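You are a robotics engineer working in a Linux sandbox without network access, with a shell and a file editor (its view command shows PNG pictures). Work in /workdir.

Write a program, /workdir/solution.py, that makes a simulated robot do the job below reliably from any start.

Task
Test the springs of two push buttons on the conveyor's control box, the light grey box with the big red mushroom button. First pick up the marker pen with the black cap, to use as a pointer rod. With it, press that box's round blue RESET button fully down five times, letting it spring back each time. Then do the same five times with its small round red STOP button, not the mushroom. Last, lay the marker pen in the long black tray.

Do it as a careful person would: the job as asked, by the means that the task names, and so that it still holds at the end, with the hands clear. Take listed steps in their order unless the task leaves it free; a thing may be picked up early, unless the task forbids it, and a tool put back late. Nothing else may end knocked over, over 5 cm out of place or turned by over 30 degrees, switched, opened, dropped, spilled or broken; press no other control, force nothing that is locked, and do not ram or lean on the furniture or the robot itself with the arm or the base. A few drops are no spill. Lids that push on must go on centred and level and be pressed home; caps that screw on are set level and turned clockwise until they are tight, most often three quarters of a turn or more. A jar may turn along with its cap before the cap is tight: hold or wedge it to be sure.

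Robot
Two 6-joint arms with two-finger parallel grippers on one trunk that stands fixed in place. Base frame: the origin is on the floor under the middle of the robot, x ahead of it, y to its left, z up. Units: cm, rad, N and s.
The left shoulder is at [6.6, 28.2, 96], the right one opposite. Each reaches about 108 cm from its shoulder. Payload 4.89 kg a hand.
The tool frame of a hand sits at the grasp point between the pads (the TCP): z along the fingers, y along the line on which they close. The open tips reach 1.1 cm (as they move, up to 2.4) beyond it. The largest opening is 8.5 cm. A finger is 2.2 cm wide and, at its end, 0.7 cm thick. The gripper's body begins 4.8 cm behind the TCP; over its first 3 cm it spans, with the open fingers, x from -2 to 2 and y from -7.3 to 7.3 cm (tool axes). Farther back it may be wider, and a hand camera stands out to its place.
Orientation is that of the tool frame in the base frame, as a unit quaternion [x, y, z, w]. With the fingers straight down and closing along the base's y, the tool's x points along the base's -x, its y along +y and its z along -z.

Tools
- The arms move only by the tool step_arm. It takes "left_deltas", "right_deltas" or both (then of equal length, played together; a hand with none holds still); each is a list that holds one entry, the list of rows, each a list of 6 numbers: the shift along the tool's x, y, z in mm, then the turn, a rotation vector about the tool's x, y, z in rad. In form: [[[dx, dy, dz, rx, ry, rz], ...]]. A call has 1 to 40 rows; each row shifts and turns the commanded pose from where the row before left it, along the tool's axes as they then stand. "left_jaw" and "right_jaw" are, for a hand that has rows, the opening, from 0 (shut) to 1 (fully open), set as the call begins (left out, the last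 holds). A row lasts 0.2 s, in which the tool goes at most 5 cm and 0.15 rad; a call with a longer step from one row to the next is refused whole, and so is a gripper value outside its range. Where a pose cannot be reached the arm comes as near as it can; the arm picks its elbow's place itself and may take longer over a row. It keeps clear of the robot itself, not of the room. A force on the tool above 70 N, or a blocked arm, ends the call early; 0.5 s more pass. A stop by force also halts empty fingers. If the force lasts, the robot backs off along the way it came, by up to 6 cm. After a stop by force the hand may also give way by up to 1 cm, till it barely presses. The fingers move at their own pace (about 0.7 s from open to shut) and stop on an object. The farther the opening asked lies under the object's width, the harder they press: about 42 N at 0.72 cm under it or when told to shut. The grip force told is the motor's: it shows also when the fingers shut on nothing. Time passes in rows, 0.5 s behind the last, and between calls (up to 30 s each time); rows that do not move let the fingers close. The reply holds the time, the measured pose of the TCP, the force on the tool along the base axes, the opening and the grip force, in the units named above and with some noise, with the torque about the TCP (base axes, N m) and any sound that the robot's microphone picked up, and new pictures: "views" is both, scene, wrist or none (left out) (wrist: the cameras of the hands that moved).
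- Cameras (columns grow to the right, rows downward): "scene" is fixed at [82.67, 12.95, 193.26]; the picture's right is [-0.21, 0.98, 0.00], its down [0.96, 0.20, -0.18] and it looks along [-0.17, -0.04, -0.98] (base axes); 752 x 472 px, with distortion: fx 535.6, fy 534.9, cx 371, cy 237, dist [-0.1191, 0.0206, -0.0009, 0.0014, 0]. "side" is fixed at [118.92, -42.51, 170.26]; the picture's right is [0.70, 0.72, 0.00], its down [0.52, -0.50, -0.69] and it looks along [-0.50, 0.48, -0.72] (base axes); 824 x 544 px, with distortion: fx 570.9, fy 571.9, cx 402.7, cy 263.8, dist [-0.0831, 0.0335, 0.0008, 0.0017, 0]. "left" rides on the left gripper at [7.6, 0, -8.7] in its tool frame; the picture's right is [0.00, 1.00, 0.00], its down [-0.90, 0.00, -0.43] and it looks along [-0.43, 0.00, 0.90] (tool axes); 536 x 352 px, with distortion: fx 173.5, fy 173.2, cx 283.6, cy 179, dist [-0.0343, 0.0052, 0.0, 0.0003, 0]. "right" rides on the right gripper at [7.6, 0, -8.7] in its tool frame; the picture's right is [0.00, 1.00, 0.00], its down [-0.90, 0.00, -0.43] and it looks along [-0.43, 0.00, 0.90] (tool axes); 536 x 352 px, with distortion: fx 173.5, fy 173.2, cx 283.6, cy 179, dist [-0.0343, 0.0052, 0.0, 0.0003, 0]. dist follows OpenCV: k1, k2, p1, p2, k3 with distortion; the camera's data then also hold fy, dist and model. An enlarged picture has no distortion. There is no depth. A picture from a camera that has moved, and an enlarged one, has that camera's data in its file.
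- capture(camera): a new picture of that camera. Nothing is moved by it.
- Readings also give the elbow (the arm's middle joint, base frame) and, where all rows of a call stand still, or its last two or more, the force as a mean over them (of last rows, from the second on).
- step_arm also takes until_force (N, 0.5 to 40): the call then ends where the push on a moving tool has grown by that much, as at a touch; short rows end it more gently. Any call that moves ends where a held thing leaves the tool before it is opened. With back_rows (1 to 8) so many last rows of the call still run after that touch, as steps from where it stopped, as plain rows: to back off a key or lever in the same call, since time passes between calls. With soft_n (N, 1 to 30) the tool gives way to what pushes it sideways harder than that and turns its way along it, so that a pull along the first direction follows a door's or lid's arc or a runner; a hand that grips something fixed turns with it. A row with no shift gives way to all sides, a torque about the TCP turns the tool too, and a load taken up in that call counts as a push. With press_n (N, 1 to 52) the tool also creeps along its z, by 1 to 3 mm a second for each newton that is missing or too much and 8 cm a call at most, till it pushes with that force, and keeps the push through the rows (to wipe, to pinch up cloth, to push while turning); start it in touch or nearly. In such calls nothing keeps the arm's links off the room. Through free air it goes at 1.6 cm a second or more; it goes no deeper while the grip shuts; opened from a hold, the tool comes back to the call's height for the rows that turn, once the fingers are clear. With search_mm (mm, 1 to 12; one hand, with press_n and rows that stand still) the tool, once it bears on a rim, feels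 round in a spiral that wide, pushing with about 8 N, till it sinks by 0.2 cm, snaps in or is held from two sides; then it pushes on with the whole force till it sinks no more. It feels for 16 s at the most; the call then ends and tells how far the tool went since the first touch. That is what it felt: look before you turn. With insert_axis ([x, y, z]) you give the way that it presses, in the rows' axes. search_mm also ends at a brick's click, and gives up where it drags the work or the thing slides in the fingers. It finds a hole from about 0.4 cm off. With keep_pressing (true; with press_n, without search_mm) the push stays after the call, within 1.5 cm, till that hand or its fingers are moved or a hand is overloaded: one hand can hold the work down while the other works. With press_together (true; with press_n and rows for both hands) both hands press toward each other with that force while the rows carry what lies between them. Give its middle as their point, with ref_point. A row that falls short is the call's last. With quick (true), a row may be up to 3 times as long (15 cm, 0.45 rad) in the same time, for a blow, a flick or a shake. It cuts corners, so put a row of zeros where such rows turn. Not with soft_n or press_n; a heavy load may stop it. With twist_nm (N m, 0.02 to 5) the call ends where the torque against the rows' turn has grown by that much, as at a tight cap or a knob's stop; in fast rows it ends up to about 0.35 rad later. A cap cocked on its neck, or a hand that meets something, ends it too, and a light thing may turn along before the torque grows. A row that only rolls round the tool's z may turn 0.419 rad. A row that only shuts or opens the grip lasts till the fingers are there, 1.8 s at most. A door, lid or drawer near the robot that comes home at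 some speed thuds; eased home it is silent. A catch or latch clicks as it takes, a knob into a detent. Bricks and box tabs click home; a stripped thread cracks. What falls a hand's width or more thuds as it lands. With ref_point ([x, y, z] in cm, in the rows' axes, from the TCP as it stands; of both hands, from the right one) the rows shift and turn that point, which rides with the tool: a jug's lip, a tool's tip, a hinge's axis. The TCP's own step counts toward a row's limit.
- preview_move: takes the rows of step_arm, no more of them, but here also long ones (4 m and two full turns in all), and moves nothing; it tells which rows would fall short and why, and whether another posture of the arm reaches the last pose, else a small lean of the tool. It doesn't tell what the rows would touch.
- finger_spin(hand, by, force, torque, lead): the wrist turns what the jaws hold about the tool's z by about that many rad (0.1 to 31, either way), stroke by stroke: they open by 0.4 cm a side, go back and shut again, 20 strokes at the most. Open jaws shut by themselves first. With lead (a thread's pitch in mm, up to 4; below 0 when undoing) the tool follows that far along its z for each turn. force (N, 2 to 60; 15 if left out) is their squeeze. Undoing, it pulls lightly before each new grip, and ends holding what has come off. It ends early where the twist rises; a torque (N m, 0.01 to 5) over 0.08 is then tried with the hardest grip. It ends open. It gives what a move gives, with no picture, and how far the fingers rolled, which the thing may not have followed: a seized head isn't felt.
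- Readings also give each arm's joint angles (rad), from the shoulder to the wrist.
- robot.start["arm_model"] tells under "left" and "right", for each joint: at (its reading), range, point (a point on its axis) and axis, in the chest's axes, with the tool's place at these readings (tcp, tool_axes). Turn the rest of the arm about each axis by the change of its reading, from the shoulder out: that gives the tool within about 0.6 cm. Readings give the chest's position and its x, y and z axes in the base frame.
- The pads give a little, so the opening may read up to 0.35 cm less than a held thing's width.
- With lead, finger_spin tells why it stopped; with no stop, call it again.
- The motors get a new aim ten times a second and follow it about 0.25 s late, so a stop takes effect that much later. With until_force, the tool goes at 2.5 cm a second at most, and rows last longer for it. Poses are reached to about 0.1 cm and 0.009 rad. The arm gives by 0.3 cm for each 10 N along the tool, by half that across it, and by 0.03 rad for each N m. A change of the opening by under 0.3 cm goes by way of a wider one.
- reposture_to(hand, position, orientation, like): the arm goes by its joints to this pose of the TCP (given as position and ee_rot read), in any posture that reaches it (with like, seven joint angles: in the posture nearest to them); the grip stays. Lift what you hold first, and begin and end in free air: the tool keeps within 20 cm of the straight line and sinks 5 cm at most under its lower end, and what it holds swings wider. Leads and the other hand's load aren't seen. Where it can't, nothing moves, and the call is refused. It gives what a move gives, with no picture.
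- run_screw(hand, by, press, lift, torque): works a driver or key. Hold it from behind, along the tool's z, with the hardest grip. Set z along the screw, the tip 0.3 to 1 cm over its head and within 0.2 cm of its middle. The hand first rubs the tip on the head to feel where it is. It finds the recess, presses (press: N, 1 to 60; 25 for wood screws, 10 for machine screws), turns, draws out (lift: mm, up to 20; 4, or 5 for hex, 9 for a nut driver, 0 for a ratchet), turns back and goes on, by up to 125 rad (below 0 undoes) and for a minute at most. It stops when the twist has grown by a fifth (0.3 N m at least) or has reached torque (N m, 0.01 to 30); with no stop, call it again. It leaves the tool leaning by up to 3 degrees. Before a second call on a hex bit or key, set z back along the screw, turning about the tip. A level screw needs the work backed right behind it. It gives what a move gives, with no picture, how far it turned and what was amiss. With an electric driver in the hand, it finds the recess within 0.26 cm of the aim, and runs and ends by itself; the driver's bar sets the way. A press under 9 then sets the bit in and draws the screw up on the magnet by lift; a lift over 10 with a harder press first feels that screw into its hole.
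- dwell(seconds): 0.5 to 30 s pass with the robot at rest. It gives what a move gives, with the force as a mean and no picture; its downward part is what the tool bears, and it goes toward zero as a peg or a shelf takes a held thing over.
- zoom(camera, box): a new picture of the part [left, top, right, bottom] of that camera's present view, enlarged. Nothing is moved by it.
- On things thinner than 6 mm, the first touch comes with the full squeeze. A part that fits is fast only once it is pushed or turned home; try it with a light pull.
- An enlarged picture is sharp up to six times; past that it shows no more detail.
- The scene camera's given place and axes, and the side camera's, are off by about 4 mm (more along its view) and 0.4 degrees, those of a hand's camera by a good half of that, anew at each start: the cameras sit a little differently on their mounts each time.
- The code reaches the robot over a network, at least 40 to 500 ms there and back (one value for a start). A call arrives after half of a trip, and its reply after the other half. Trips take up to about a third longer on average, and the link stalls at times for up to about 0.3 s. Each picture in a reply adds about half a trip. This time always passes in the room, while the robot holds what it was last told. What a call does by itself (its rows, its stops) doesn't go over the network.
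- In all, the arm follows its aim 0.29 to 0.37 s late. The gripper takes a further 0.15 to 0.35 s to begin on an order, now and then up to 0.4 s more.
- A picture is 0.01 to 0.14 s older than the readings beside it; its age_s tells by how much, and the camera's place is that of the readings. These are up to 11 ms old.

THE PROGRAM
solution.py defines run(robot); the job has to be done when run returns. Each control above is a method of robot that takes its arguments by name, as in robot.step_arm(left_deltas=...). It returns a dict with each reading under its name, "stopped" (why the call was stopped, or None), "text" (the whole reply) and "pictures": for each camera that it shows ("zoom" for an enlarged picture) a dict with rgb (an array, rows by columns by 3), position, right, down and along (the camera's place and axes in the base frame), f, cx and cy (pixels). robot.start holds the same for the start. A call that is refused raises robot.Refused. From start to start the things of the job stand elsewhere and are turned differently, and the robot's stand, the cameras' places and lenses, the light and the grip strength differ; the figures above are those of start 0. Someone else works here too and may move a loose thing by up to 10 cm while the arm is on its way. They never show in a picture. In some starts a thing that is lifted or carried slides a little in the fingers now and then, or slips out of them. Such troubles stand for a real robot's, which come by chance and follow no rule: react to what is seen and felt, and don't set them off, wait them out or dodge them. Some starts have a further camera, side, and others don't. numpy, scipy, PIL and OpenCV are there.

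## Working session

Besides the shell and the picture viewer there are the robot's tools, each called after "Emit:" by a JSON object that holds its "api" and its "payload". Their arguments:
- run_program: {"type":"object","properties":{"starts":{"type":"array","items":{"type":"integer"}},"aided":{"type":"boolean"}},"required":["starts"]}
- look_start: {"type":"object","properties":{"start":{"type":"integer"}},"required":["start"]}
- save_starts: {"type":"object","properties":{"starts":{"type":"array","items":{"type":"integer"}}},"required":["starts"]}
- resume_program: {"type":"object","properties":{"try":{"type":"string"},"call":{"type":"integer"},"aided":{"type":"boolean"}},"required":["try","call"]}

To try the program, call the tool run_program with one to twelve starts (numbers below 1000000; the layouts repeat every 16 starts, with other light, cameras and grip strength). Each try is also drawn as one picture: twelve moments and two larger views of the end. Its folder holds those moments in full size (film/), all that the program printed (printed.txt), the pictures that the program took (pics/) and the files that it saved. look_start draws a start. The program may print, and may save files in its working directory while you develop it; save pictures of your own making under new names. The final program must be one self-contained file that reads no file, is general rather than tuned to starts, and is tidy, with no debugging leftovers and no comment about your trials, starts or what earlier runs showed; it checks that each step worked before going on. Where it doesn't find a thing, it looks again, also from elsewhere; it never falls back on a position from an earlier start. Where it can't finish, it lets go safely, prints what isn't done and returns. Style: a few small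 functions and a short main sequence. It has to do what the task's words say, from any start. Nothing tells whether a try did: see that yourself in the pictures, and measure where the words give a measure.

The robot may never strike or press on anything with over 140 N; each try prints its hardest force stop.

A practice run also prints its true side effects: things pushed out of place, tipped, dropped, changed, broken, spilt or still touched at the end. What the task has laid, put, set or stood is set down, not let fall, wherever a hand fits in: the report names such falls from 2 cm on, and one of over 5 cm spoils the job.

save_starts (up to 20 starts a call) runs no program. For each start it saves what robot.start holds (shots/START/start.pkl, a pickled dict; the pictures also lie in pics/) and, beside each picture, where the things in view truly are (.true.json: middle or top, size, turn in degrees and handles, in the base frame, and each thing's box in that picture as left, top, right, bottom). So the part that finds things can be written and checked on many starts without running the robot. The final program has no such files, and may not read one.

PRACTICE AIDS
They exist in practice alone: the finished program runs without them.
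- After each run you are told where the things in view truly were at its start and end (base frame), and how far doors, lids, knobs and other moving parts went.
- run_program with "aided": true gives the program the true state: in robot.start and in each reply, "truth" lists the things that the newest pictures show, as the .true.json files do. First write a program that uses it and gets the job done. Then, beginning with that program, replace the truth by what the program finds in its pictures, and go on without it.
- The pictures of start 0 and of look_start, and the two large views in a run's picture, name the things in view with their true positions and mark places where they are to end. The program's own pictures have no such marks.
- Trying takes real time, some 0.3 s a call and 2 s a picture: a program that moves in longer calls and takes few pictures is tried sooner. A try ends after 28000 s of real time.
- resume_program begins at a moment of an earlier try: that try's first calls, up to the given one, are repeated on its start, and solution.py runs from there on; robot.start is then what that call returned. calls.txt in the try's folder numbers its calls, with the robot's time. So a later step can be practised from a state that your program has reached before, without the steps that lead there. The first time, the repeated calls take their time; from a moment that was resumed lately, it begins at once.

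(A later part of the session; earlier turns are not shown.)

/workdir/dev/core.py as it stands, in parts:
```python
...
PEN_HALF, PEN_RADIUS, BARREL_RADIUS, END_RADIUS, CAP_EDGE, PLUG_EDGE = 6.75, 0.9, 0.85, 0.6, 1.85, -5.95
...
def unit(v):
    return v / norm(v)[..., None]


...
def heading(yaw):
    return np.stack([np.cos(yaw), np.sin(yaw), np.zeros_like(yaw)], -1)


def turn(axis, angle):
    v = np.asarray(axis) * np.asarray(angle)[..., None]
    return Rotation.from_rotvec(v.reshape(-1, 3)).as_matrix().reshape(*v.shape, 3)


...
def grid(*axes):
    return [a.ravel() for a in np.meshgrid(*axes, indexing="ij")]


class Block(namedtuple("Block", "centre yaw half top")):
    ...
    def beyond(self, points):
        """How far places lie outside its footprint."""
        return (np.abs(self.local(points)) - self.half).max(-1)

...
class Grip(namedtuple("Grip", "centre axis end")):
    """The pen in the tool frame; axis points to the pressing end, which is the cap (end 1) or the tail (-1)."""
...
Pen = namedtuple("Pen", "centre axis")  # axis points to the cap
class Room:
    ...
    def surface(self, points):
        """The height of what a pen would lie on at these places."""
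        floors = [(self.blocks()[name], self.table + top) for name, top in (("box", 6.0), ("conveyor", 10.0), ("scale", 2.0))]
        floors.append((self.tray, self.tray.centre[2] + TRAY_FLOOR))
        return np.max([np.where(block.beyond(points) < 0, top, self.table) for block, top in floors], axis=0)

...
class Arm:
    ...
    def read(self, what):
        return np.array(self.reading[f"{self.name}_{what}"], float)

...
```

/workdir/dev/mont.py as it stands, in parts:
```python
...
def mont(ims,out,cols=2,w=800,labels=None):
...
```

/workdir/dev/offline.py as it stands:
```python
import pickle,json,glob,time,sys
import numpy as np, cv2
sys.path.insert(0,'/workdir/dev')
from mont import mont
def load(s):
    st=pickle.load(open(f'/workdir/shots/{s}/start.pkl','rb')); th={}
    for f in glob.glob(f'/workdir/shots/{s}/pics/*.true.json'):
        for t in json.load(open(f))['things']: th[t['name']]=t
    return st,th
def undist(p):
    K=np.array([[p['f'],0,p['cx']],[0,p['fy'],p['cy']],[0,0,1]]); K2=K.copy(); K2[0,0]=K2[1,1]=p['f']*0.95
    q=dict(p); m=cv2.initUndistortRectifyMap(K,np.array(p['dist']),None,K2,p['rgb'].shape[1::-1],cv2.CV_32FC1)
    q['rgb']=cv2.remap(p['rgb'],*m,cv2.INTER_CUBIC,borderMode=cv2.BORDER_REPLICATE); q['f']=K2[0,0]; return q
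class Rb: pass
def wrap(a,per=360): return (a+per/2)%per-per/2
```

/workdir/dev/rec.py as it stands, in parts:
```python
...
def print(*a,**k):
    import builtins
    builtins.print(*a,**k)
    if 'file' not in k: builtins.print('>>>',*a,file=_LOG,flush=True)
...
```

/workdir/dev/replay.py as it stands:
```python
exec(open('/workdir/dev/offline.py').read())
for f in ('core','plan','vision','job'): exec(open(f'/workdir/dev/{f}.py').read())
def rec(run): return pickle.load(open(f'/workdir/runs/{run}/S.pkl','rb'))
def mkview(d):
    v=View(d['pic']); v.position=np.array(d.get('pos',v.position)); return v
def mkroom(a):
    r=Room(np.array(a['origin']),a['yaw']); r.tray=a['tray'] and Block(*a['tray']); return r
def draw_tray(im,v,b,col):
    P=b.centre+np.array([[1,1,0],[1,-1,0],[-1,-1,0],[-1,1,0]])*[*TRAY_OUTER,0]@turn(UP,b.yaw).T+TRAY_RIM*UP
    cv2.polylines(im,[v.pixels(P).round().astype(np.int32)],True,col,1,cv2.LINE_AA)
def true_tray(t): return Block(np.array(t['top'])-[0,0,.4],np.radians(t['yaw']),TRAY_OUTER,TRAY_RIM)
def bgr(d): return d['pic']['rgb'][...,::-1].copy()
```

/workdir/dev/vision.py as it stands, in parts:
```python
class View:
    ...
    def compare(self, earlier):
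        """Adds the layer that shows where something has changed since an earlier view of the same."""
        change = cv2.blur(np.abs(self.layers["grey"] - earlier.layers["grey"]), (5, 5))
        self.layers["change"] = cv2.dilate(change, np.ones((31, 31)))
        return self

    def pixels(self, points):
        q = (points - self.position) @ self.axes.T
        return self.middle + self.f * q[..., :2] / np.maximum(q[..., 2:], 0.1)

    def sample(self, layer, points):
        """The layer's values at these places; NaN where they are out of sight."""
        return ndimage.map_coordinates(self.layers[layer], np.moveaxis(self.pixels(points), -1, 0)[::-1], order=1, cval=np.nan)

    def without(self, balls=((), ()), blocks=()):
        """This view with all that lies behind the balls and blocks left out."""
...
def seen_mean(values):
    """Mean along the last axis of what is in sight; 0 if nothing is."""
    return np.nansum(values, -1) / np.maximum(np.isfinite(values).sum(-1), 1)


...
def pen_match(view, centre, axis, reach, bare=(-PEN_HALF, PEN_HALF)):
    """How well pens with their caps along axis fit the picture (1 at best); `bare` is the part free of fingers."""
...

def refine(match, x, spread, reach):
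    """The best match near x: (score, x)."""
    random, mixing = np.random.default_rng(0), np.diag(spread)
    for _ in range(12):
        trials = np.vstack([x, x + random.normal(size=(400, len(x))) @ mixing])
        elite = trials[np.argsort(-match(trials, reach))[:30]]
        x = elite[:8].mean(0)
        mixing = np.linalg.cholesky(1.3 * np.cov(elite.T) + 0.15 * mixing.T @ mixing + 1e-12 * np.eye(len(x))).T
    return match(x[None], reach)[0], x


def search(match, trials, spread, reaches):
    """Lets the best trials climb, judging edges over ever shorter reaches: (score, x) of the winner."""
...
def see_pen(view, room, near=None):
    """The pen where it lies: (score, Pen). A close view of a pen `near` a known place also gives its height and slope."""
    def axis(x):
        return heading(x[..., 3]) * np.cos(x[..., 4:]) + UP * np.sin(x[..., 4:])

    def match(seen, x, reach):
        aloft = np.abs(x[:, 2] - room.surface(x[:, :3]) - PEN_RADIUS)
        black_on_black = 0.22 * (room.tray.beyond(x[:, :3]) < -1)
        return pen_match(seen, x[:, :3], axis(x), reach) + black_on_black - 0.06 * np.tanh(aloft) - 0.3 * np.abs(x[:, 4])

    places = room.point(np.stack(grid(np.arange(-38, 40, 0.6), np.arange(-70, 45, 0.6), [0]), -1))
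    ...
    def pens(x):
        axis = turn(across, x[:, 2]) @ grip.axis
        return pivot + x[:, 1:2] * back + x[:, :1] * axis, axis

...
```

View /workdir/dev/o1.png

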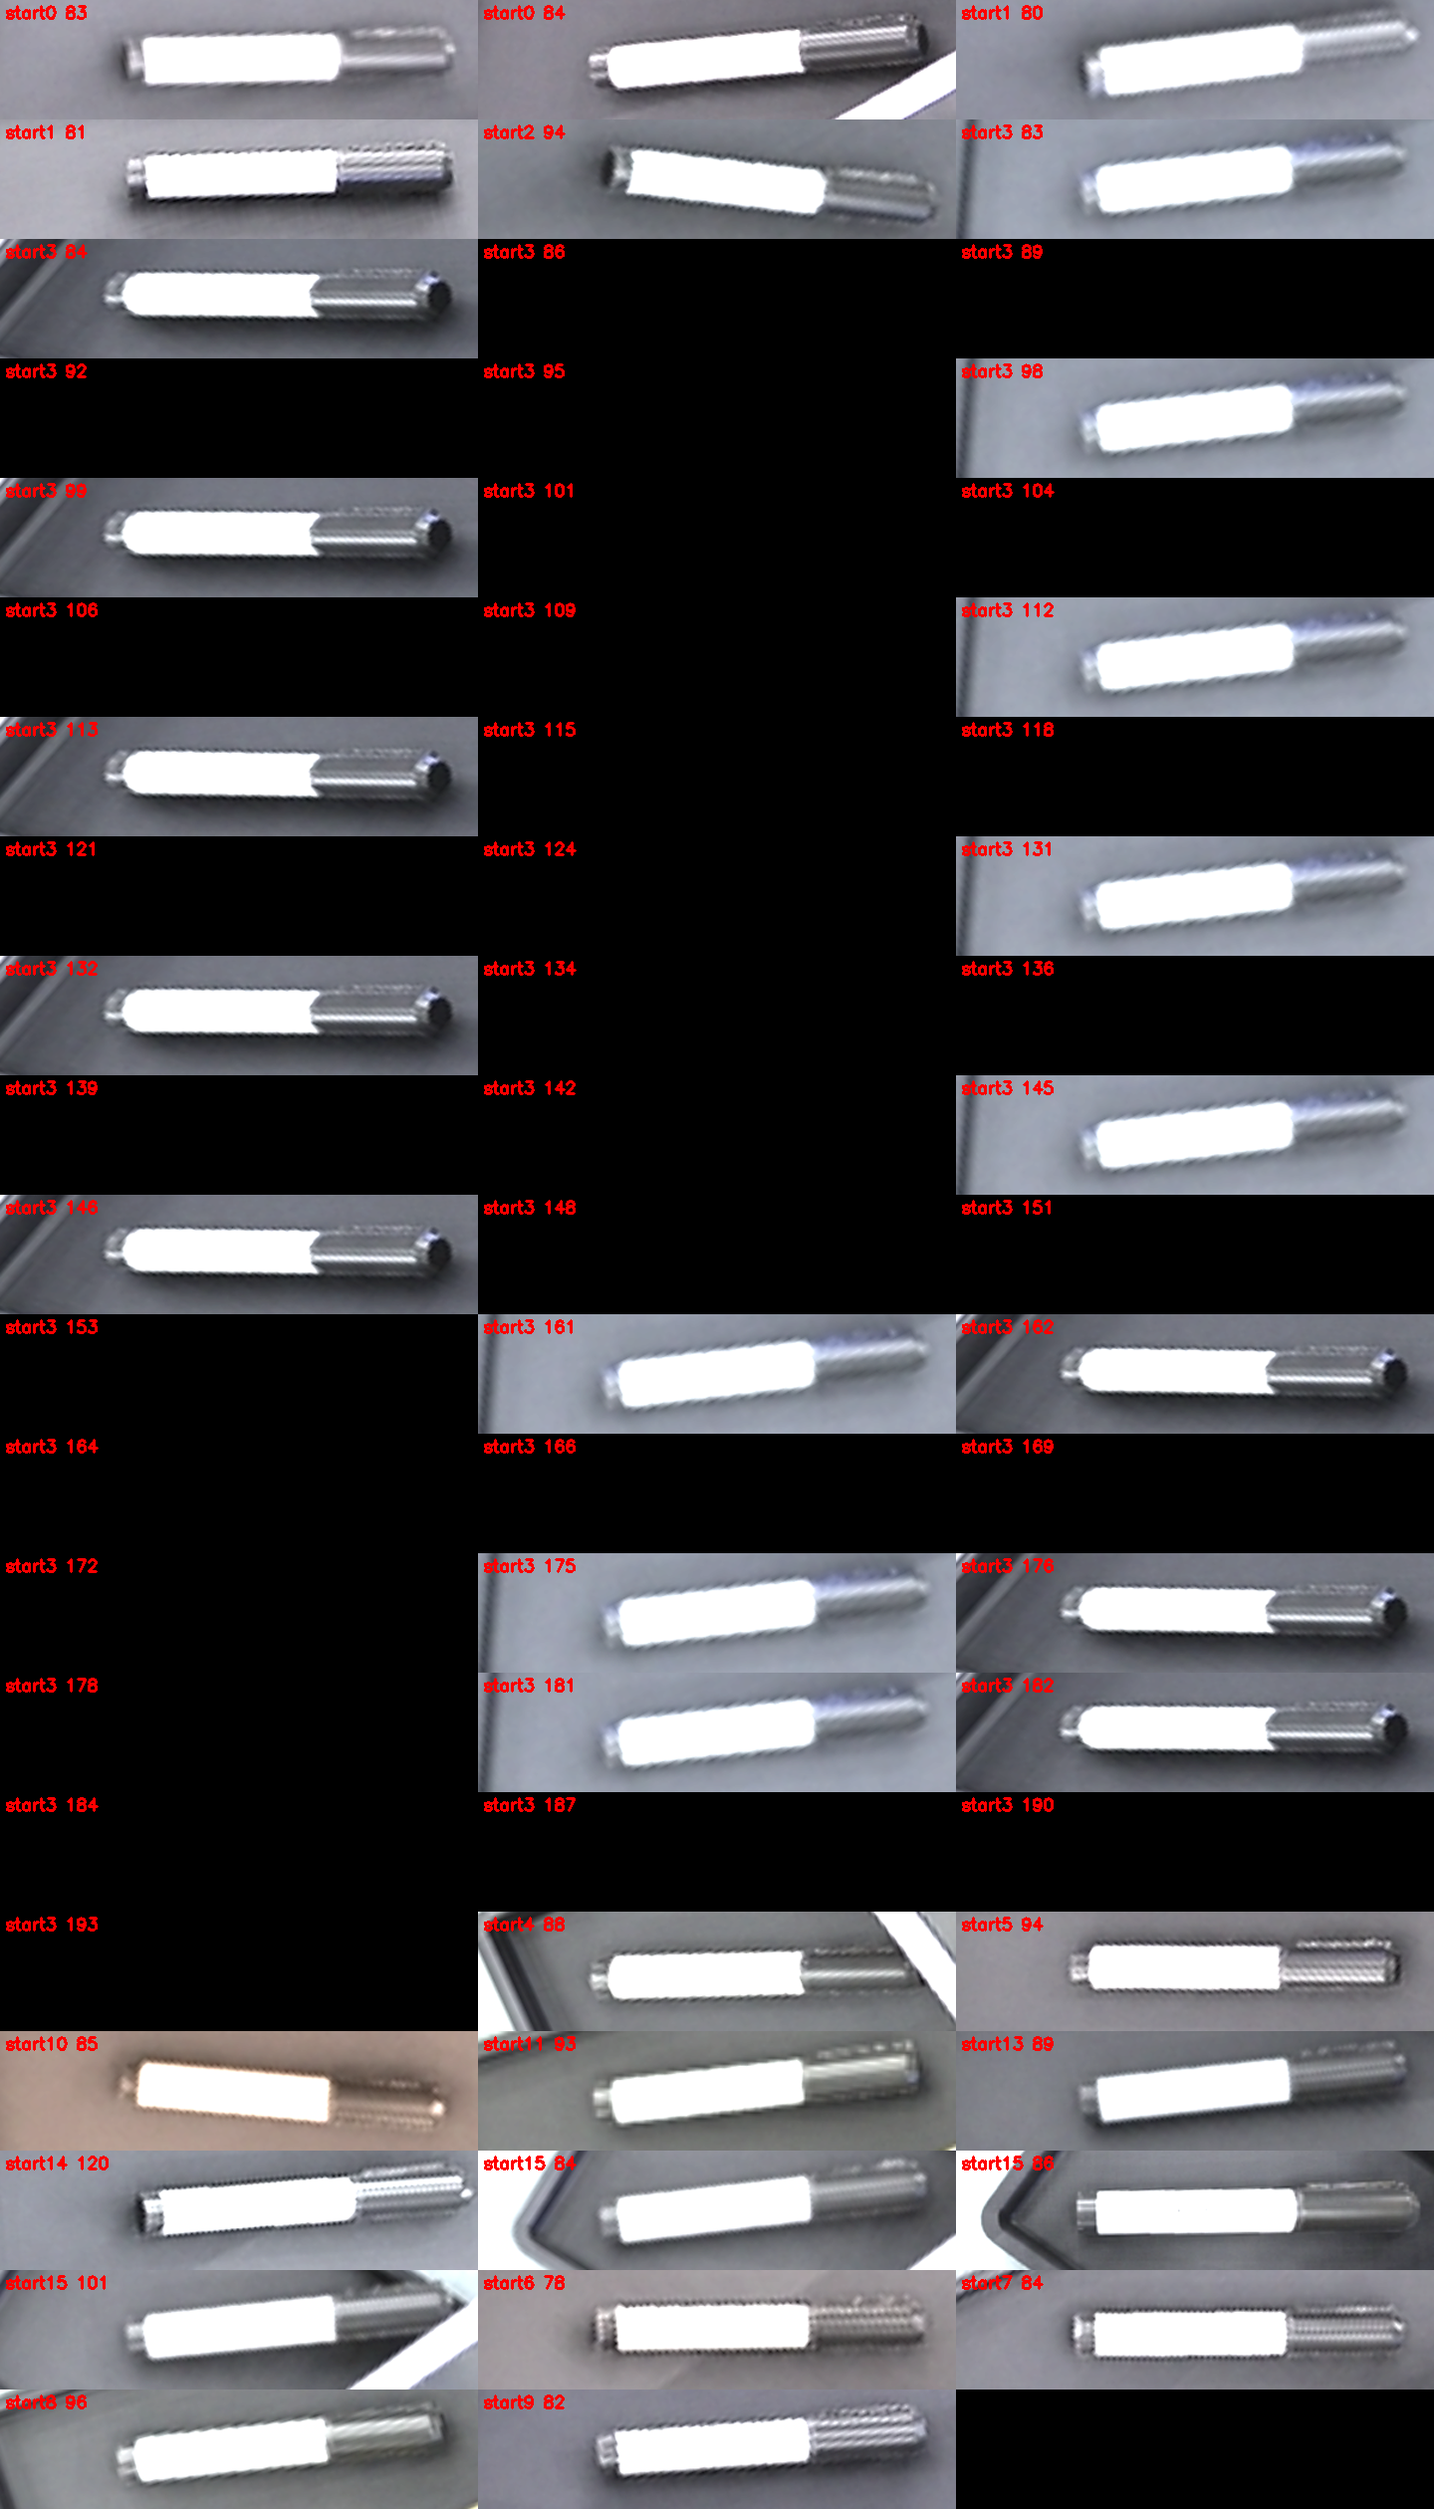

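```bash
cd /workdir; cat > dev/t2.py <<'E'
exec(open('/workdir/dev/replay.py').read())
D=pickle.load(open('/workdir/dev/pens.pkl','rb'))
def sheen(view,centre,axis):
    side=unit(np.cross(axis,centre-view.position))
    s,t=np.meshgrid(np.linspace(CAP_EDGE+1,PEN_HALF-1,7),np.linspace(-.8,.8,9),indexing='ij')
    g=np.log(view.sample('grey',centre+s[...,None]*axis+t[...,None]*side))
    return np.abs(np.median(np.diff(g,axis=-1),axis=-2)).mean(), np.abs(np.median(np.diff(g,2,axis=-1),axis=-2)).mean(), np.median(g,0).std()
seen=set()
for r,d,c,y,intray in D:
    if (r,d['cam'],intray) in seen: continue
    seen.add((r,d['cam'],intray))
    v=mkview(d); reach=0.15 if d['cam'] in('left','right') else 0.3
    def m(x,reach): return pen_match(v,x[:,:3],heading(x[:,3]),reach)
    s1,x=refine(m,np.append(c,y),[.3,.3,.3*(reach<.2)+1e-3,.03],reach)
    xf=np.append(x[:3]+(CAP_EDGE+PLUG_EDGE)*heading(x[3]),x[3]+np.pi)
    if s1>.1: print(r,d['n'],d['cam'],intray,f'{s1:.2f}',np.round(sheen(v,x[:3],heading(x[3])),3),np.round(sheen(v,xf[:3],heading(xf[3])),3))
E
python dev/t2.py | sort -k4,4 -s
```

```text
010_start0 8 scene False 0.69 [0.184 0.205 0.164] [0.003 0.003 0.008]
010_start0 10 left False 0.72 [0.189 0.223 0.235] [0.007 0.007 0.081]
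010_start0 107 right False 0.57 [0.247 0.272 0.252] [0.004 0.005 0.011]
012_start0 8 scene False 0.67 [0.168 0.172 0.15 ] [0.003 0.003 0.006]
012_start0 10 left False 0.72 [0.188 0.201 0.227] [0.006 0.008 0.092]
012_start1 8 scene False 0.69 [0.187 0.204 0.19 ] [0.006 0.004 0.01 ]
012_start1 10 left False 0.71 [0.224 0.309 0.228] [0.007 0.013 0.017]
012_start2 8 scene False 0.61 [0.252 0.355 0.274] [0.003 0.006 0.011]
012_start2 10 left False 0.72 [0.201 0.386 0.239] [0.009 0.008 0.021]
012_start3 8 scene False 0.69 [0.15  0.228 0.098] [0.001 0.002 0.003]
012_start4 8 scene False 0.70 [0.276 0.377 0.272] [0.002 0.002 0.006]
012_start4 10 right False 0.71 [0.287 0.582 0.231] [0.006 0.009 0.007]
012_start5 8 scene False 0.71 [0.334 0.516 0.303] [0.007 0.005 0.022]
012_start5 10 left False 0.79 [0.422 0.672 0.3  ] [0.006 0.009 0.021]
013_start10 8 scene False 0.72 [0.212 0.294 0.192] [0.004 0.003 0.011]
013_start10 10 right False 0.72 [0.177 0.253 0.208] [0.008 0.009 0.005]
013_start11 8 scene False 0.70 [0.241 0.406 0.226] [0.006 0.004 0.011]
013_start11 10 left False 0.69 [0.377 0.499 0.288] [0.006 0.006 0.014]
013_start12 8 scene False 0.68 [0.349 0.521 0.261] [0.003 0.004 0.008]
013_start12 10 right False 0.74 [0.189 0.214 0.19 ] [0.006 0.01  0.015]
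013_start12 37 left False 0.73 [0.093 0.177 0.093] [0.007 0.008 0.434]
013_start13 8 scene False 0.49 [0.251 0.406 0.247] [0.007 0.003 0.014]
013_start13 10 left False 0.66 [0.228 0.278 0.292] [0.008 0.006 0.166]
013_start14 8 scene False 0.62 [0.335 0.595 0.357] [0.003 0.004 0.005]
013_start14 10 left False 0.68 [0.19  0.28  0.209] [0.003 0.003 0.016]
013_start15 8 scene False 0.67 [0.137 0.211 0.279] [0.004 0.003 0.005]
013_start15 10 left False 0.73 [0.166 0.28  0.255] [0.006 0.011 0.301]
013_start6 8 scene False 0.71 [0.206 0.239 0.213] [0.004 0.005 0.004]
013_start6 10 left False 0.70 [0.459 0.824 0.318] [0.009 0.008 0.022]
013_start7 8 scene False 0.59 [0.325 0.469 0.299] [0.005 0.002 0.01 ]
013_start7 10 left False 0.70 [0.396 0.661 0.281] [0.004 0.004 0.274]
013_start8 8 scene False 0.68 [0.216 0.323 0.255] [0.003 0.004 0.007]
013_start8 10 left False 0.73 [0.188 0.266 0.239] [0.004 0.006 0.159]
013_start9 8 scene False 0.56 [0.195 0.249 0.273] [0.027 0.018 0.019]
013_start9 10 right False 0.64 [0.161 0.229 0.199] [0.006 0.009 0.01 ]
012_start0 83 scene True 0.43 [0.181 0.197 0.251] [0.011 0.004 0.027]
012_start0 84 side True 0.60 [0.273 0.338 0.345] [0.005 0.006 0.009]
012_start1 80 scene True 0.33 [0.075 0.024 0.092] [0.01  0.009 0.017]
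012_start1 81 side True 0.62 [0.27  0.37  0.536] [0.005 0.005 0.008]
012_start2 94 scene True 0.37 [0.104 0.179 0.098] [0.008 0.008 0.021]
012_start3 83 scene True 0.44 [0.085 0.07  0.137] [0.003 0.004 0.003]
012_start3 84 side True 0.40 [0.194 0.308 0.363] [0.01  0.012 0.009]
012_start4 88 scene True 0.60 [0.237 0.331 0.266] [0.013 0.011 0.037]
012_start5 94 scene True 0.54 [0.27  0.354 0.28 ] [0.004 0.004 0.011]
013_start10 85 scene True 0.49 [0.127 0.118 0.197] [0.007 0.004 0.023]
013_start11 93 scene True 0.50 [0.138 0.086 0.262] [0.01  0.009 0.026]
013_start13 89 scene True 0.49 [0.167 0.092 0.292] [0.003 0.005 0.002]
013_start14 120 scene True 0.44 [0.158 0.229 0.234] [0.01  0.006 0.017]
013_start15 84 scene True 0.44 [0.108 0.05  0.228] [0.01  0.011 0.031]
013_start15 86 left True 0.47 [0.154 0.223 0.28 ] [0.016 0.008 0.055]
013_start6 78 scene True 0.55 [0.216 0.294 0.278] [0.012 0.009 0.03 ]
013_start7 84 scene True 0.49 [0.312 0.442 0.295] [0.004 0.007 0.003]
013_start8 96 scene True 0.48 [0.12  0.139 0.266] [0.006 0.006 0.012]
013_start9 82 scene True 0.50 [0.177 0.317 0.435] [0.007 0.005 0.012]
```

```bash
cd /workdir; cat dev/t_re.py; python - <<'E'
import re
p='/workdir/dev/vision.py'; s=open(p).read()
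s=s.replace('''def refine(match''','''def gloss(view, centre, axis):
    """How plainly the pens' caps show lengthwise highlights (0 to 1), which tell them from the black tray."""
    side = unit(np.cross(axis, centre - view.position))
    places = np.stack(grid(np.linspace(CAP_EDGE + 1, PEN_HALF - 1, 5), np.linspace(-0.7, 0.7, 8)), -1)
    grey = view.sample("grey", centre[:, None] + places @ np.stack([axis, side], 1)).reshape(-1, 5, 8)
    return np.tanh(seen_mean(np.abs(np.median(np.diff(np.log(grey)), axis=1))) / 0.06)


def refine(match''')
s=s.replace('''        aloft = np.abs(x[:, 2] - room.surface(x[:, :3]) - PEN_RADIUS)
        black_on_black = 0.22 * (room.tray.beyond(x[:, :3]) < -1)
        return pen_match(seen, x[:, :3], axis(x), reach) + black_on_black - 0.06 * np.tanh(aloft) - 0.3 * np.abs(x[:, 4])
''','''        centre = x[:, :3]
        fit = pen_match(seen, centre, axis(x), reach) - 0.3 * (1 - gloss(seen, centre, axis(x)))
        black_on_black = 0.22 * (room.tray.beyond(centre) < -1)
        aloft = np.abs(centre[:, 2] - room.surface(centre) - PEN_RADIUS)
        return fit + black_on_black - 0.06 * np.tanh(aloft) - 0.3 * np.abs(x[:, 4])
''')
open(p,'w').write(s)
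E
cat > dev/t3.py <<'E'
exec(open('/workdir/dev/replay.py').read())
D=pickle.load(open('/workdir/dev/pens.pkl','rb'))
seen=set(); first={}
for r,d,c,y,intray in D:
    first.setdefault((r,d['cam']),mkview(d))
    if (r,d['cam'],intray) in seen: continue
    seen.add((r,d['cam'],intray))
    if not intray and sys.argv[1]=='tray' or intray and sys.argv[1]!='tray': continue
    v=mkview(d).compare(first[r,d['cam']]); room=mkroom(d['args'][0]); near=Pen(*d['args'][1]) if len(d['args'])>1 else None
    t0=time.time(); s,p=see_pen(v,room,near)
    if p: print(r,d['n'],d['cam'],f'{s:.2f}',(p.centre-c).round(2),round(wrap(np.degrees(np.arctan2(p.axis[1],p.axis[0])-y)),1),f'{time.time()-t0:.1f}s')
E
(python dev/t3.py tray > /tmp/a.txt &  python dev/t3.py table > /tmp/b.txt; wait); cat /tmp/a.txt /tmp/b.txt
```

```text
exec(open('/workdir/dev/replay.py').read())
for run in sys.argv[1:]:
    first={}; done=set()
    for d in rec(run):
        if d['fn']!='see_pen': continue
        v=mkview(d); room=mkroom(d['args'][0]); t=d['truth'].get('marker pen'); near=Pen(*d['args'][1]) if len(d['args'])>1 else None
        if not near: v.compare(first.setdefault(d['cam'],v))
        key=(d['cam'],tuple(t['centre']),near and tuple((near.centre/3).round()))
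        if key in done: continue
        done.add(key)
        sc,pen=see_pen(v,room,near)
        c=np.array(t['centre']); ax=heading(np.radians(t['yaw']))
        sc2,p2=see_pen(v.without((c+np.outer([-5,-2.5,0,2.5,5],ax),[2]*5)),room,near)
        print(run,d['n'],d['cam'],f"{sc:.2f} {pen and (pen.centre-c).round(1)} | false {sc2:.2f} {p2 and (p2.centre-room.origin).round()}",flush=True)
012_start0 83 scene 0.65 [0.07 0.2  0.06] 0.8 1.9s
012_start0 84 side 0.80 [0.57 0.34 0.06] 4.9 2.9s
012_start1 80 scene 0.53 [-0.15  0.86 -0.17] -8.6 2.9s
012_start1 81 side 0.83 [ 0.38 -0.15 -0.17] 2.6 2.8s
012_start2 94 scene 0.70 [1.19 0.   0.03] 0.2 2.2s
012_start3 83 scene 0.62 [-0.71  0.79  0.16] 7.0 4.4s
012_start3 84 side 0.32 [-46.91  51.99 -13.14] 103.1 2.8s
012_start3 86 left 0.26 [-11.55  41.26  -6.52] -34.7 2.4s
012_start3 89 right 0.32 [-24.43  26.77 -13.14] 19.1 3.4s
012_start4 88 scene 0.73 [-0.   0.2  0. ] 1.6 3.0s
012_start5 94 scene 0.76 [ 0.23  0.38 -0.08] 0.2 3.7s
013_start10 85 scene 0.70 [0.17 0.6  0.24] -5.8 3.5s
013_start11 93 scene 0.70 [0.34 0.07 0.01] 7.0 4.1s
013_start13 89 scene 0.71 [-0.42  0.29  0.15] 5.4 4.2s
013_start14 120 scene 0.66 [0.15 0.41 0.36] 4.7 4.5s
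013_start15 84 scene 0.65 [0.16 0.37 0.13] 6.6 3.8s
013_start15 86 left 0.70 [0.05 0.25 0.12] 0.4 2.6s
013_start6 78 scene 0.77 [ 0.65  0.47 -0.21] 0.3 4.5s
013_start7 84 scene 0.71 [-0.32 -0.14 -0.11] -0.0 3.6s
013_start8 96 scene 0.69 [0.13 0.58 0.29] 6.7 4.5s
013_start9 82 scene 0.72 [ 0.21  0.11 -0.17] 3.7 4.6s
010_start0 8 scene 0.69 [-0.08  0.27  0.06] -1.1 2.2s
010_start0 10 left 0.72 [-0.01  0.06  0.08] -0.8 1.7s
010_start0 107 right 0.54 [-0.12  0.13 -0.08] -0.1 1.9s
012_start0 8 scene 0.67 [-0.08  0.22  0.06] -1.2 1.9s
012_start0 10 left 0.72 [-0.01  0.02  0.09] -0.9 2.1s
012_start1 8 scene 0.68 [ 0.21  0.09 -0.17] -0.4 3.0s
012_start1 10 left 0.71 [ 0.06  0.03 -0.17] -0.7 1.6s
012_start2 8 scene 0.61 [ 0.92 -0.23  0.03] 0.3 3.2s
012_start2 10 left 0.70 [-0.14 -0.38 -0.16] -0.5 2.1s
012_start3 8 scene 0.68 [-0.04  0.7   0.06] 0.1 4.0s
012_start3 10 right 0.29 [4.73 7.9  0.15] 102.3 1.5s
012_start4 8 scene 0.70 [0.01 0.2  0.  ] -0.9 2.4s
012_start4 10 right 0.69 [ 0.43  0.5  -0.18] -0.1 2.6s
012_start5 8 scene 0.71 [ 0.36 -0.33 -0.08] 0.5 4.3s
012_start5 10 left 0.78 [-0.16  0.   -0.32] -0.0 2.6s
013_start10 8 scene 0.72 [0.45 0.38 0.24] -0.7 3.7s
013_start10 10 right 0.70 [-0.06 -0.05  0.  ] 0.4 2.4s
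013_start11 8 scene 0.70 [ 0.01 -0.07  0.01] 0.7 4.9s
013_start11 10 left 0.68 [ 0.14 -0.23  0.09] -0.7 2.1s
013_start12 8 scene 0.69 [-0.25  0.27  0.25] 0.4 4.5s
013_start12 10 right 0.74 [0.16 0.13 0.23] -1.2 2.5s
013_start12 37 left 0.70 [-0.17 -0.2   0.46] 0.2 1.8s
013_start13 8 scene 0.49 [-0.25  0.21  0.15] 0.3 4.0s
013_start13 10 left 0.66 [ 0.1  -0.29  0.08] 0.3 2.2s
013_start14 8 scene 0.63 [-0.27  0.02  0.36] -1.5 3.1s
013_start14 10 left 0.66 [-0.    0.33  0.56] -0.7 2.1s
013_start15 8 scene 0.67 [-0.23  0.22  0.13] 1.2 3.9s
013_start15 10 left 0.73 [-0.3  -0.    0.13] 0.9 1.9s
013_start6 8 scene 0.71 [ 0.15  0.21 -0.21] -1.3 3.5s
013_start6 10 left 0.70 [ 0.08  0.1  -0.21] -0.5 2.5s
013_start7 8 scene 0.59 [-0.18 -0.02 -0.11] 0.3 3.2s
013_start7 10 left 0.67 [ 0.29 -0.06  0.33] 0.5 2.2s
013_start8 8 scene 0.68 [-0.21  0.75  0.29] -0.0 3.9s
013_start8 10 left 0.73 [ 0.03 -0.23  0.29] 0.6 2.2s
013_start9 8 scene 0.56 [ 0.1   0.01 -0.17] -2.9 2.8s
013_start9 10 right 0.65 [ 0.23  0.17 -0.05] -1.1 1.6s
```

```bash
cd /workdir; cat > dev/t4.py <<'E'
exec(open('/workdir/dev/replay.py').read())
D=pickle.load(open('/workdir/dev/pens.pkl','rb'))
seen=set()
for i,(r,d,c,y,intray) in enumerate(D):
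    near=len(d['args'])>1
    if (r,d['cam'],near) in seen or near: continue
    seen.add((r,d['cam'],near))
    if len(seen)%2!=int(sys.argv[1]): continue
    v=mkview(d); v.layers['change']=np.ones_like(v.layers['grey']); room=mkroom(d['args'][0])
    s,p=see_pen(v.without((c+np.outer([-5,-2.5,0,2.5,5],heading(y)),[2]*5)),room)
    if p: print(r,d['n'],d['cam'],f'{s:.2f}',(p.centre-room.origin).round())
E
(python dev/t4.py 0 > /tmp/a.txt &  python dev/t4.py 1 > /tmp/b.txt; wait); cat /tmp/a.txt /tmp/b.txt | sort
```

```text
010_start0 8 scene 0.43 [  8. -45.  11.]
012_start0 8 scene 0.42 [  8. -45.  11.]
012_start0 84 side 0.49 [  8. -38.  11.]
012_start1 8 scene 0.28 [-23. -48.   1.]
012_start1 81 side 0.43 [9. 1. 7.]
012_start2 8 scene 0.40 [  7. -51.  11.]
012_start3 8 scene 0.31 [ 35. -67.   1.]
012_start3 84 side 0.35 [ 23. -54.  11.]
012_start4 8 scene 0.46 [  8. -23.  11.]
012_start5 8 scene 0.32 [ 26. -51.  11.]
013_start10 8 scene 0.33 [-38. -13.   1.]
013_start11 8 scene 0.45 [  7. -27.  11.]
013_start12 8 scene 0.37 [  8. -38.  11.]
013_start13 8 scene 0.48 [  7. -38.  11.]
013_start14 8 scene 0.36 [ 15. -52.  11.]
013_start15 8 scene 0.48 [  7. -31.   1.]
013_start6 8 scene 0.32 [ 27. -52.  11.]
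013_start7 8 scene 0.41 [ 5. -8.  7.]
013_start8 8 scene 0.39 [  7. -37.  11.]
013_start9 8 scene 0.36 [  9. -54.  11.]
```

```bash
cd /workdir; cat > dev/t5.py <<'E'
exec(open('/workdir/dev/replay.py').read())
import os
runs=[os.path.basename(p) for p in sorted(glob.glob('/workdir/runs/01*_start*')) if os.path.exists(p+'/S.pkl')]
G=[]
for r in runs:
    S=[d for d in rec(r) if d['fn']=='see_grip' and 'marker pen' in d['truth']]
    out=[]
    for d in S:
        p,R=d['args'][0]; g=Grip(*d['args'][1]); t=d['truth']['marker pen']
        ls=np.radians(np.arange(-10,80,.1)); back=np.stack([np.sin(ls),0*ls,-np.cos(ls)],-1)
        l=ls[np.argmin(np.abs((back@R.T)[:,2]-np.cos(np.radians(t['tilt']))))]
        c=R.T@(t['centre']-p); ax=np.array([np.cos(l),0,np.sin(l)])
        up=t['tilt']>45
        G.append((r,d,Grip(c,ax,g.end),up))
        if up: out.append(f"{np.degrees(l):.0f}/{np.degrees(np.arctan2(g.axis[2],g.axis[0])):.0f}")
    print(r,' '.join(out[:20]))
pickle.dump([(r,d,tuple(g),u) for r,d,g,u in G],open('/workdir/dev/grips.pkl','wb'))
E
python dev/t5.py
```

```text
010_start0 -10/40 37/38 39/39 39/39 40/40 38/38 38/38 38/38 36/37 38/37 37/37 37/37 35/36 80/40 -10/40 80/40 -10/40 80/40
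012_start0 39/38 40/38 40/38 40/38 39/37 40/37 39/36 39/29 40/32 40/35 40/35 40/35 40/35 40/34
012_start1 40/40 40/39 40/39 40/39 40/39 40/39 40/38 40/36 40/38 40/37 40/37 40/37
012_start2 41/42 41/42 40/44 41/42 41/43 41/42 41/33 41/39 41/43 41/44 41/42 40/44 40/43 40/43 40/44
012_start3 32/29 32/23 33/27 32/29 32/27 33/28 32/28 32/30 32/27 32/28 32/28 32/28 32/28
012_start4 39/41 40/43 40/41 40/42 40/43 40/42 40/41 39/41 40/42 40/42 40/42 40/42
012_start5 47/51 47/42 47/46 47/44 46/45 47/42 47/45 47/44 47/43 47/43 46/42 46/42 46/42 47/40 47/43 46/36 47/42 47/41 46/41
013_start10 40/40 39/40 40/39 39/39 40/39 40/39 40/38 39/33 40/37 40/36 39/37 40/37 40/37
013_start11 40/38 40/38 41/39 40/36 41/37 41/37 40/38 40/36 40/38 41/33 40/36 40/36 40/35 40/35 40/36
013_start12 40/38 40/39 40/36 40/36 40/37 41/35 40/36 40/36 40/36 40/34 39/35 40/37 40/36 40/37 40/36 40/36 40/36 40/37 40/36 40/35
013_start13 40/38 40/37 41/38 40/38 40/39 40/40 40/40 40/38 39/40 39/40 40/40 40/40
013_start14 40/39 40/39 40/37 39/39 38/38 39/35 39/35 39/36 39/36 39/36 39/36 38/34 40/36 40/26 40/35 40/37
013_start15 40/37 40/38 40/38 40/38 40/37 40/36 40/34 39/37 39/28 39/27 40/28 39/34 39/35 40/37
013_start6 39/40 40/41 40/41 40/41 40/39 40/40 39/39 39/37 40/38 40/38 39/38 39/38
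013_start7 40/38 41/36 40/38 40/35 40/37 40/35 40/35 40/35 40/36 40/28 40/35 39/37 40/36 40/35 39/36
013_start8 41/38 42/40 41/39 41/39 41/38 41/38 40/38 40/33 40/36 40/36 40/35 39/36 39/36
013_start9 42/40 41/39 42/40 41/40 41/38 41/39 41/37 41/31 42/40 41/38 41/39 41/39 41/39
```

```bash
cd /workdir; cat > dev/t6.py <<'E'
exec(open('/workdir/dev/replay.py').read())
G=pickle.load(open('/workdir/dev/grips.pkl','rb'))
from itertools import groupby
for r,gs in groupby(G,key=lambda g:g[0]):
    out=[]
    for _,d,g,up in gs:
        g=Grip(*g); lean=Grip(*d['args'][1])
        if not out: nom=lean
        e=g.centre-nom.centre
        out.append(f"{e@nom.axis:.2f},{e@np.cross([0,1,0],nom.axis):.2f},{e[1]:.2f}"+('' if up else 'L'))
    print(r,' '.join(out[:1]+out[1:16:3]))
E
python dev/t6.py
```

```text
010_start0 0.03,0.04,0.17L 0.21,-0.06,-0.07 0.12,-0.32,-0.15 0.21,-0.24,-0.09 0.41,-0.25,-0.03 0.48,-0.30,-0.05
012_start0 -0.06,0.03,0.11L -0.02,0.09,0.14 -0.11,0.07,0.07 -0.13,0.07,0.16 -0.10,-0.00,0.08 -0.05,0.09,0.15
012_start1 0.24,0.06,0.15L 0.37,0.02,0.18 0.37,0.07,0.08 0.36,0.11,0.11 0.42,0.11,0.14
012_start2 0.48,0.02,0.18L 0.39,-0.02,0.15 0.65,0.00,0.08 0.63,0.01,0.13 0.64,0.04,0.18 0.61,0.03,0.11
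012_start3 0.02,0.08,0.11L 0.00,0.14,0.09 -0.05,0.10,0.10 -0.03,0.08,0.11 0.03,0.15,0.10 -0.02,0.12,0.14
012_start4 -0.11,0.07,0.08L 0.19,0.00,0.09 0.22,-0.03,0.09 0.31,-0.03,0.12 0.36,0.02,0.12
012_start5 0.05,0.03,-0.08L 0.07,0.01,-0.06 0.10,-0.03,-0.13 0.10,0.04,-0.16 0.06,0.02,-0.18 0.07,0.03,-0.16
013_start10 0.14,0.04,0.11L 0.16,0.05,0.10 0.20,0.05,0.14 0.13,0.04,0.17 0.13,0.07,0.08 0.23,0.05,0.08
013_start11 0.15,-0.00,0.12L 0.16,-0.03,0.17 0.24,0.01,0.13 0.26,0.01,0.12 0.20,-0.01,0.13 0.21,-0.03,0.11
013_start12 0.19,0.08,0.10L 0.16,0.03,0.11 0.33,0.02,0.21 0.38,0.02,0.07 0.48,0.04,0.13 0.30,0.03,0.12
013_start13 0.26,0.03,0.09L 0.20,-0.17,0.10 0.23,-0.13,0.13 0.23,-0.16,0.14 0.45,-0.11,0.16
013_start14 0.26,-0.43,0.10L 0.25,-0.42,0.09 0.26,-0.44,0.17 0.28,-0.41,0.07 0.24,-0.47,0.17 0.32,0.03,0.17L
013_start15 0.32,0.06,0.09L 0.36,0.05,0.15 0.33,0.05,0.13 0.35,0.09,0.17 0.37,0.06,0.18 0.29,0.05,0.16
013_start6 0.06,0.06,0.14L 0.06,0.01,0.15 0.03,0.07,0.13 0.07,0.03,0.17 0.06,0.09,0.14
013_start7 -0.03,0.02,0.10L -0.06,0.07,0.09 -0.01,0.09,0.12 -0.03,0.05,0.09 0.01,-0.00,0.12 -0.01,0.07,0.15
013_start8 0.42,0.02,0.12L 0.49,-0.21,0.13 0.48,-0.26,0.12 0.42,-0.21,0.13 0.46,-0.23,0.10 0.44,-0.19,0.11
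013_start9 -0.20,0.07,0.17L -0.23,0.06,0.15 -0.24,0.09,0.11 -0.16,0.07,0.20 -0.24,0.13,0.12 -0.16,0.07,0.15
```

```bash
cd /workdir; cat > dev/t7.py <<'E'
exec(open('/workdir/dev/replay.py').read())
G=pickle.load(open('/workdir/dev/grips.pkl','rb'))
pick=[('013_start15',20),('013_start15',46),('013_start15',54),('013_start7',None),('012_start5',None),('013_start14',None),('012_start2',None),('012_start1',None)]
ims=[];lab=[]
for r0,n in pick:
    c=[g for g in G if g[0]==r0 and g[3] and (n is None or g[1]['n']==n)]
    r,d,g,up=c[len(c)//2]; g=Grip(*g); v=mkview(d); p,R=d['args'][0]; across=np.array([0,1.,0]); back=np.cross(across,g.axis); out=[]
    for dp in range(-20,21,5):
        ax=turn(across,-np.radians(dp))@g.axis
        def match(x,reach):
            centre=g.centre+x[:,:1]*ax+x[:,1:2]*back+x[:,2:3]*across; axis=unit(ax+x[:,3:]*across)
            return pen_match(v,p+centre@R.T,g.end*axis@R.T,reach,sorted([g.end*2.3,g.end*PEN_HALF]))-0.01*np.sum((x/[2,.2,.3,.02])**2,1)
        s,x=search(match,np.stack(grid(np.arange(-3,3,.2),[0],[-.2,0,.2],[0]),-1),[.15,.1,.1,.01],(.3,.1))
        out.append(f'{dp}:{s:.3f}({x[0]:.1f},{x[1]:.1f})')
    print(r,d['n'],' '.join(out))
    im=bgr(d)
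    for s in (CAP_EDGE,PEN_HALF):
        q=v.pixels(p+R@(g.centre+s*g.axis)+PEN_RADIUS*(R@back)*(s<3)); cv2.circle(im,tuple(q.astype(int).tolist()),3,(0,0,255),-1)
    ims.append(im); lab.append(r+' '+str(d['n']))
mont(ims,'/workdir/dev/o1.png',4,400,lab)
E
python dev/t7.py
```

```text
013_start15 20 -20:0.295(0.2,-0.1) -15:0.313(0.1,0.0) -10:0.290(0.0,0.0) -5:0.375(-0.1,-0.3) 0:0.392(-0.1,0.1) 5:0.307(-0.2,-0.1) 10:0.320(-0.1,-0.1) 15:0.308(-0.1,0.1) 20:0.303(-0.2,0.1)
013_start15 46 -20:0.348(0.2,-0.3) -15:0.385(0.0,0.1) -10:0.410(0.0,-0.0) -5:0.353(-0.0,0.4) 0:0.329(-0.0,-0.0) 5:0.328(-0.1,-0.1) 10:0.315(-0.1,-0.1) 15:0.318(-0.1,0.1) 20:0.306(-0.2,0.0)
013_start15 54 -20:0.377(0.1,-0.1) -15:0.357(-0.0,0.2) -10:0.406(-0.1,0.0) -5:0.367(-0.2,0.0) 0:0.350(-0.2,0.2) 5:0.321(-0.2,0.0) 10:0.326(-0.2,-0.1) 15:0.320(-0.2,-0.0) 20:0.315(-0.3,0.1)
013_start7 42 -20:0.286(0.4,-0.1) -15:0.299(0.3,-0.1) -10:0.281(0.3,-0.0) -5:0.394(0.3,-0.1) 0:0.297(0.6,-0.1) 5:0.318(0.2,-0.1) 10:0.315(0.2,-0.0) 15:0.306(0.1,0.1) 20:0.273(0.1,0.2)
012_start5 47 -20:0.272(-0.8,-0.0) -15:0.345(-0.5,-0.3) -10:0.369(-0.5,0.0) -5:0.364(-0.5,0.1) 0:0.331(-0.2,0.2) 5:0.273(0.2,0.0) 10:0.240(0.5,0.0) 15:0.290(1.1,0.0) 20:0.234(1.7,0.2)
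013_start14 59 -20:0.331(0.1,-0.0) -15:0.292(0.1,-0.2) -10:0.376(0.0,-0.3) -5:0.418(-0.0,-0.1) 0:0.338(0.3,-0.2) 5:0.322(-0.1,0.0) 10:0.325(-0.1,0.0) 15:0.301(-0.2,0.1) 20:0.273(-0.2,0.1)
012_start2 53 -20:0.249(-0.2,-0.1) -15:0.301(-0.4,-0.2) -10:0.330(-0.4,-0.0) -5:0.295(-0.5,0.1) 0:0.361(-0.5,-0.1) 5:0.317(-0.6,0.3) 10:0.271(-0.5,-0.1) 15:0.295(-0.5,-0.0) 20:0.302(-0.6,-0.0)
012_start1 46 -20:0.354(0.1,-0.3) -15:0.359(0.1,0.1) -10:0.339(-0.0,0.0) -5:0.341(-0.1,-0.4) 0:0.369(-0.1,0.0) 5:0.336(-0.1,0.1) 10:0.321(-0.1,-0.0) 15:0.320(-0.1,-0.0) 20:0.316(-0.2,-0.0)
```

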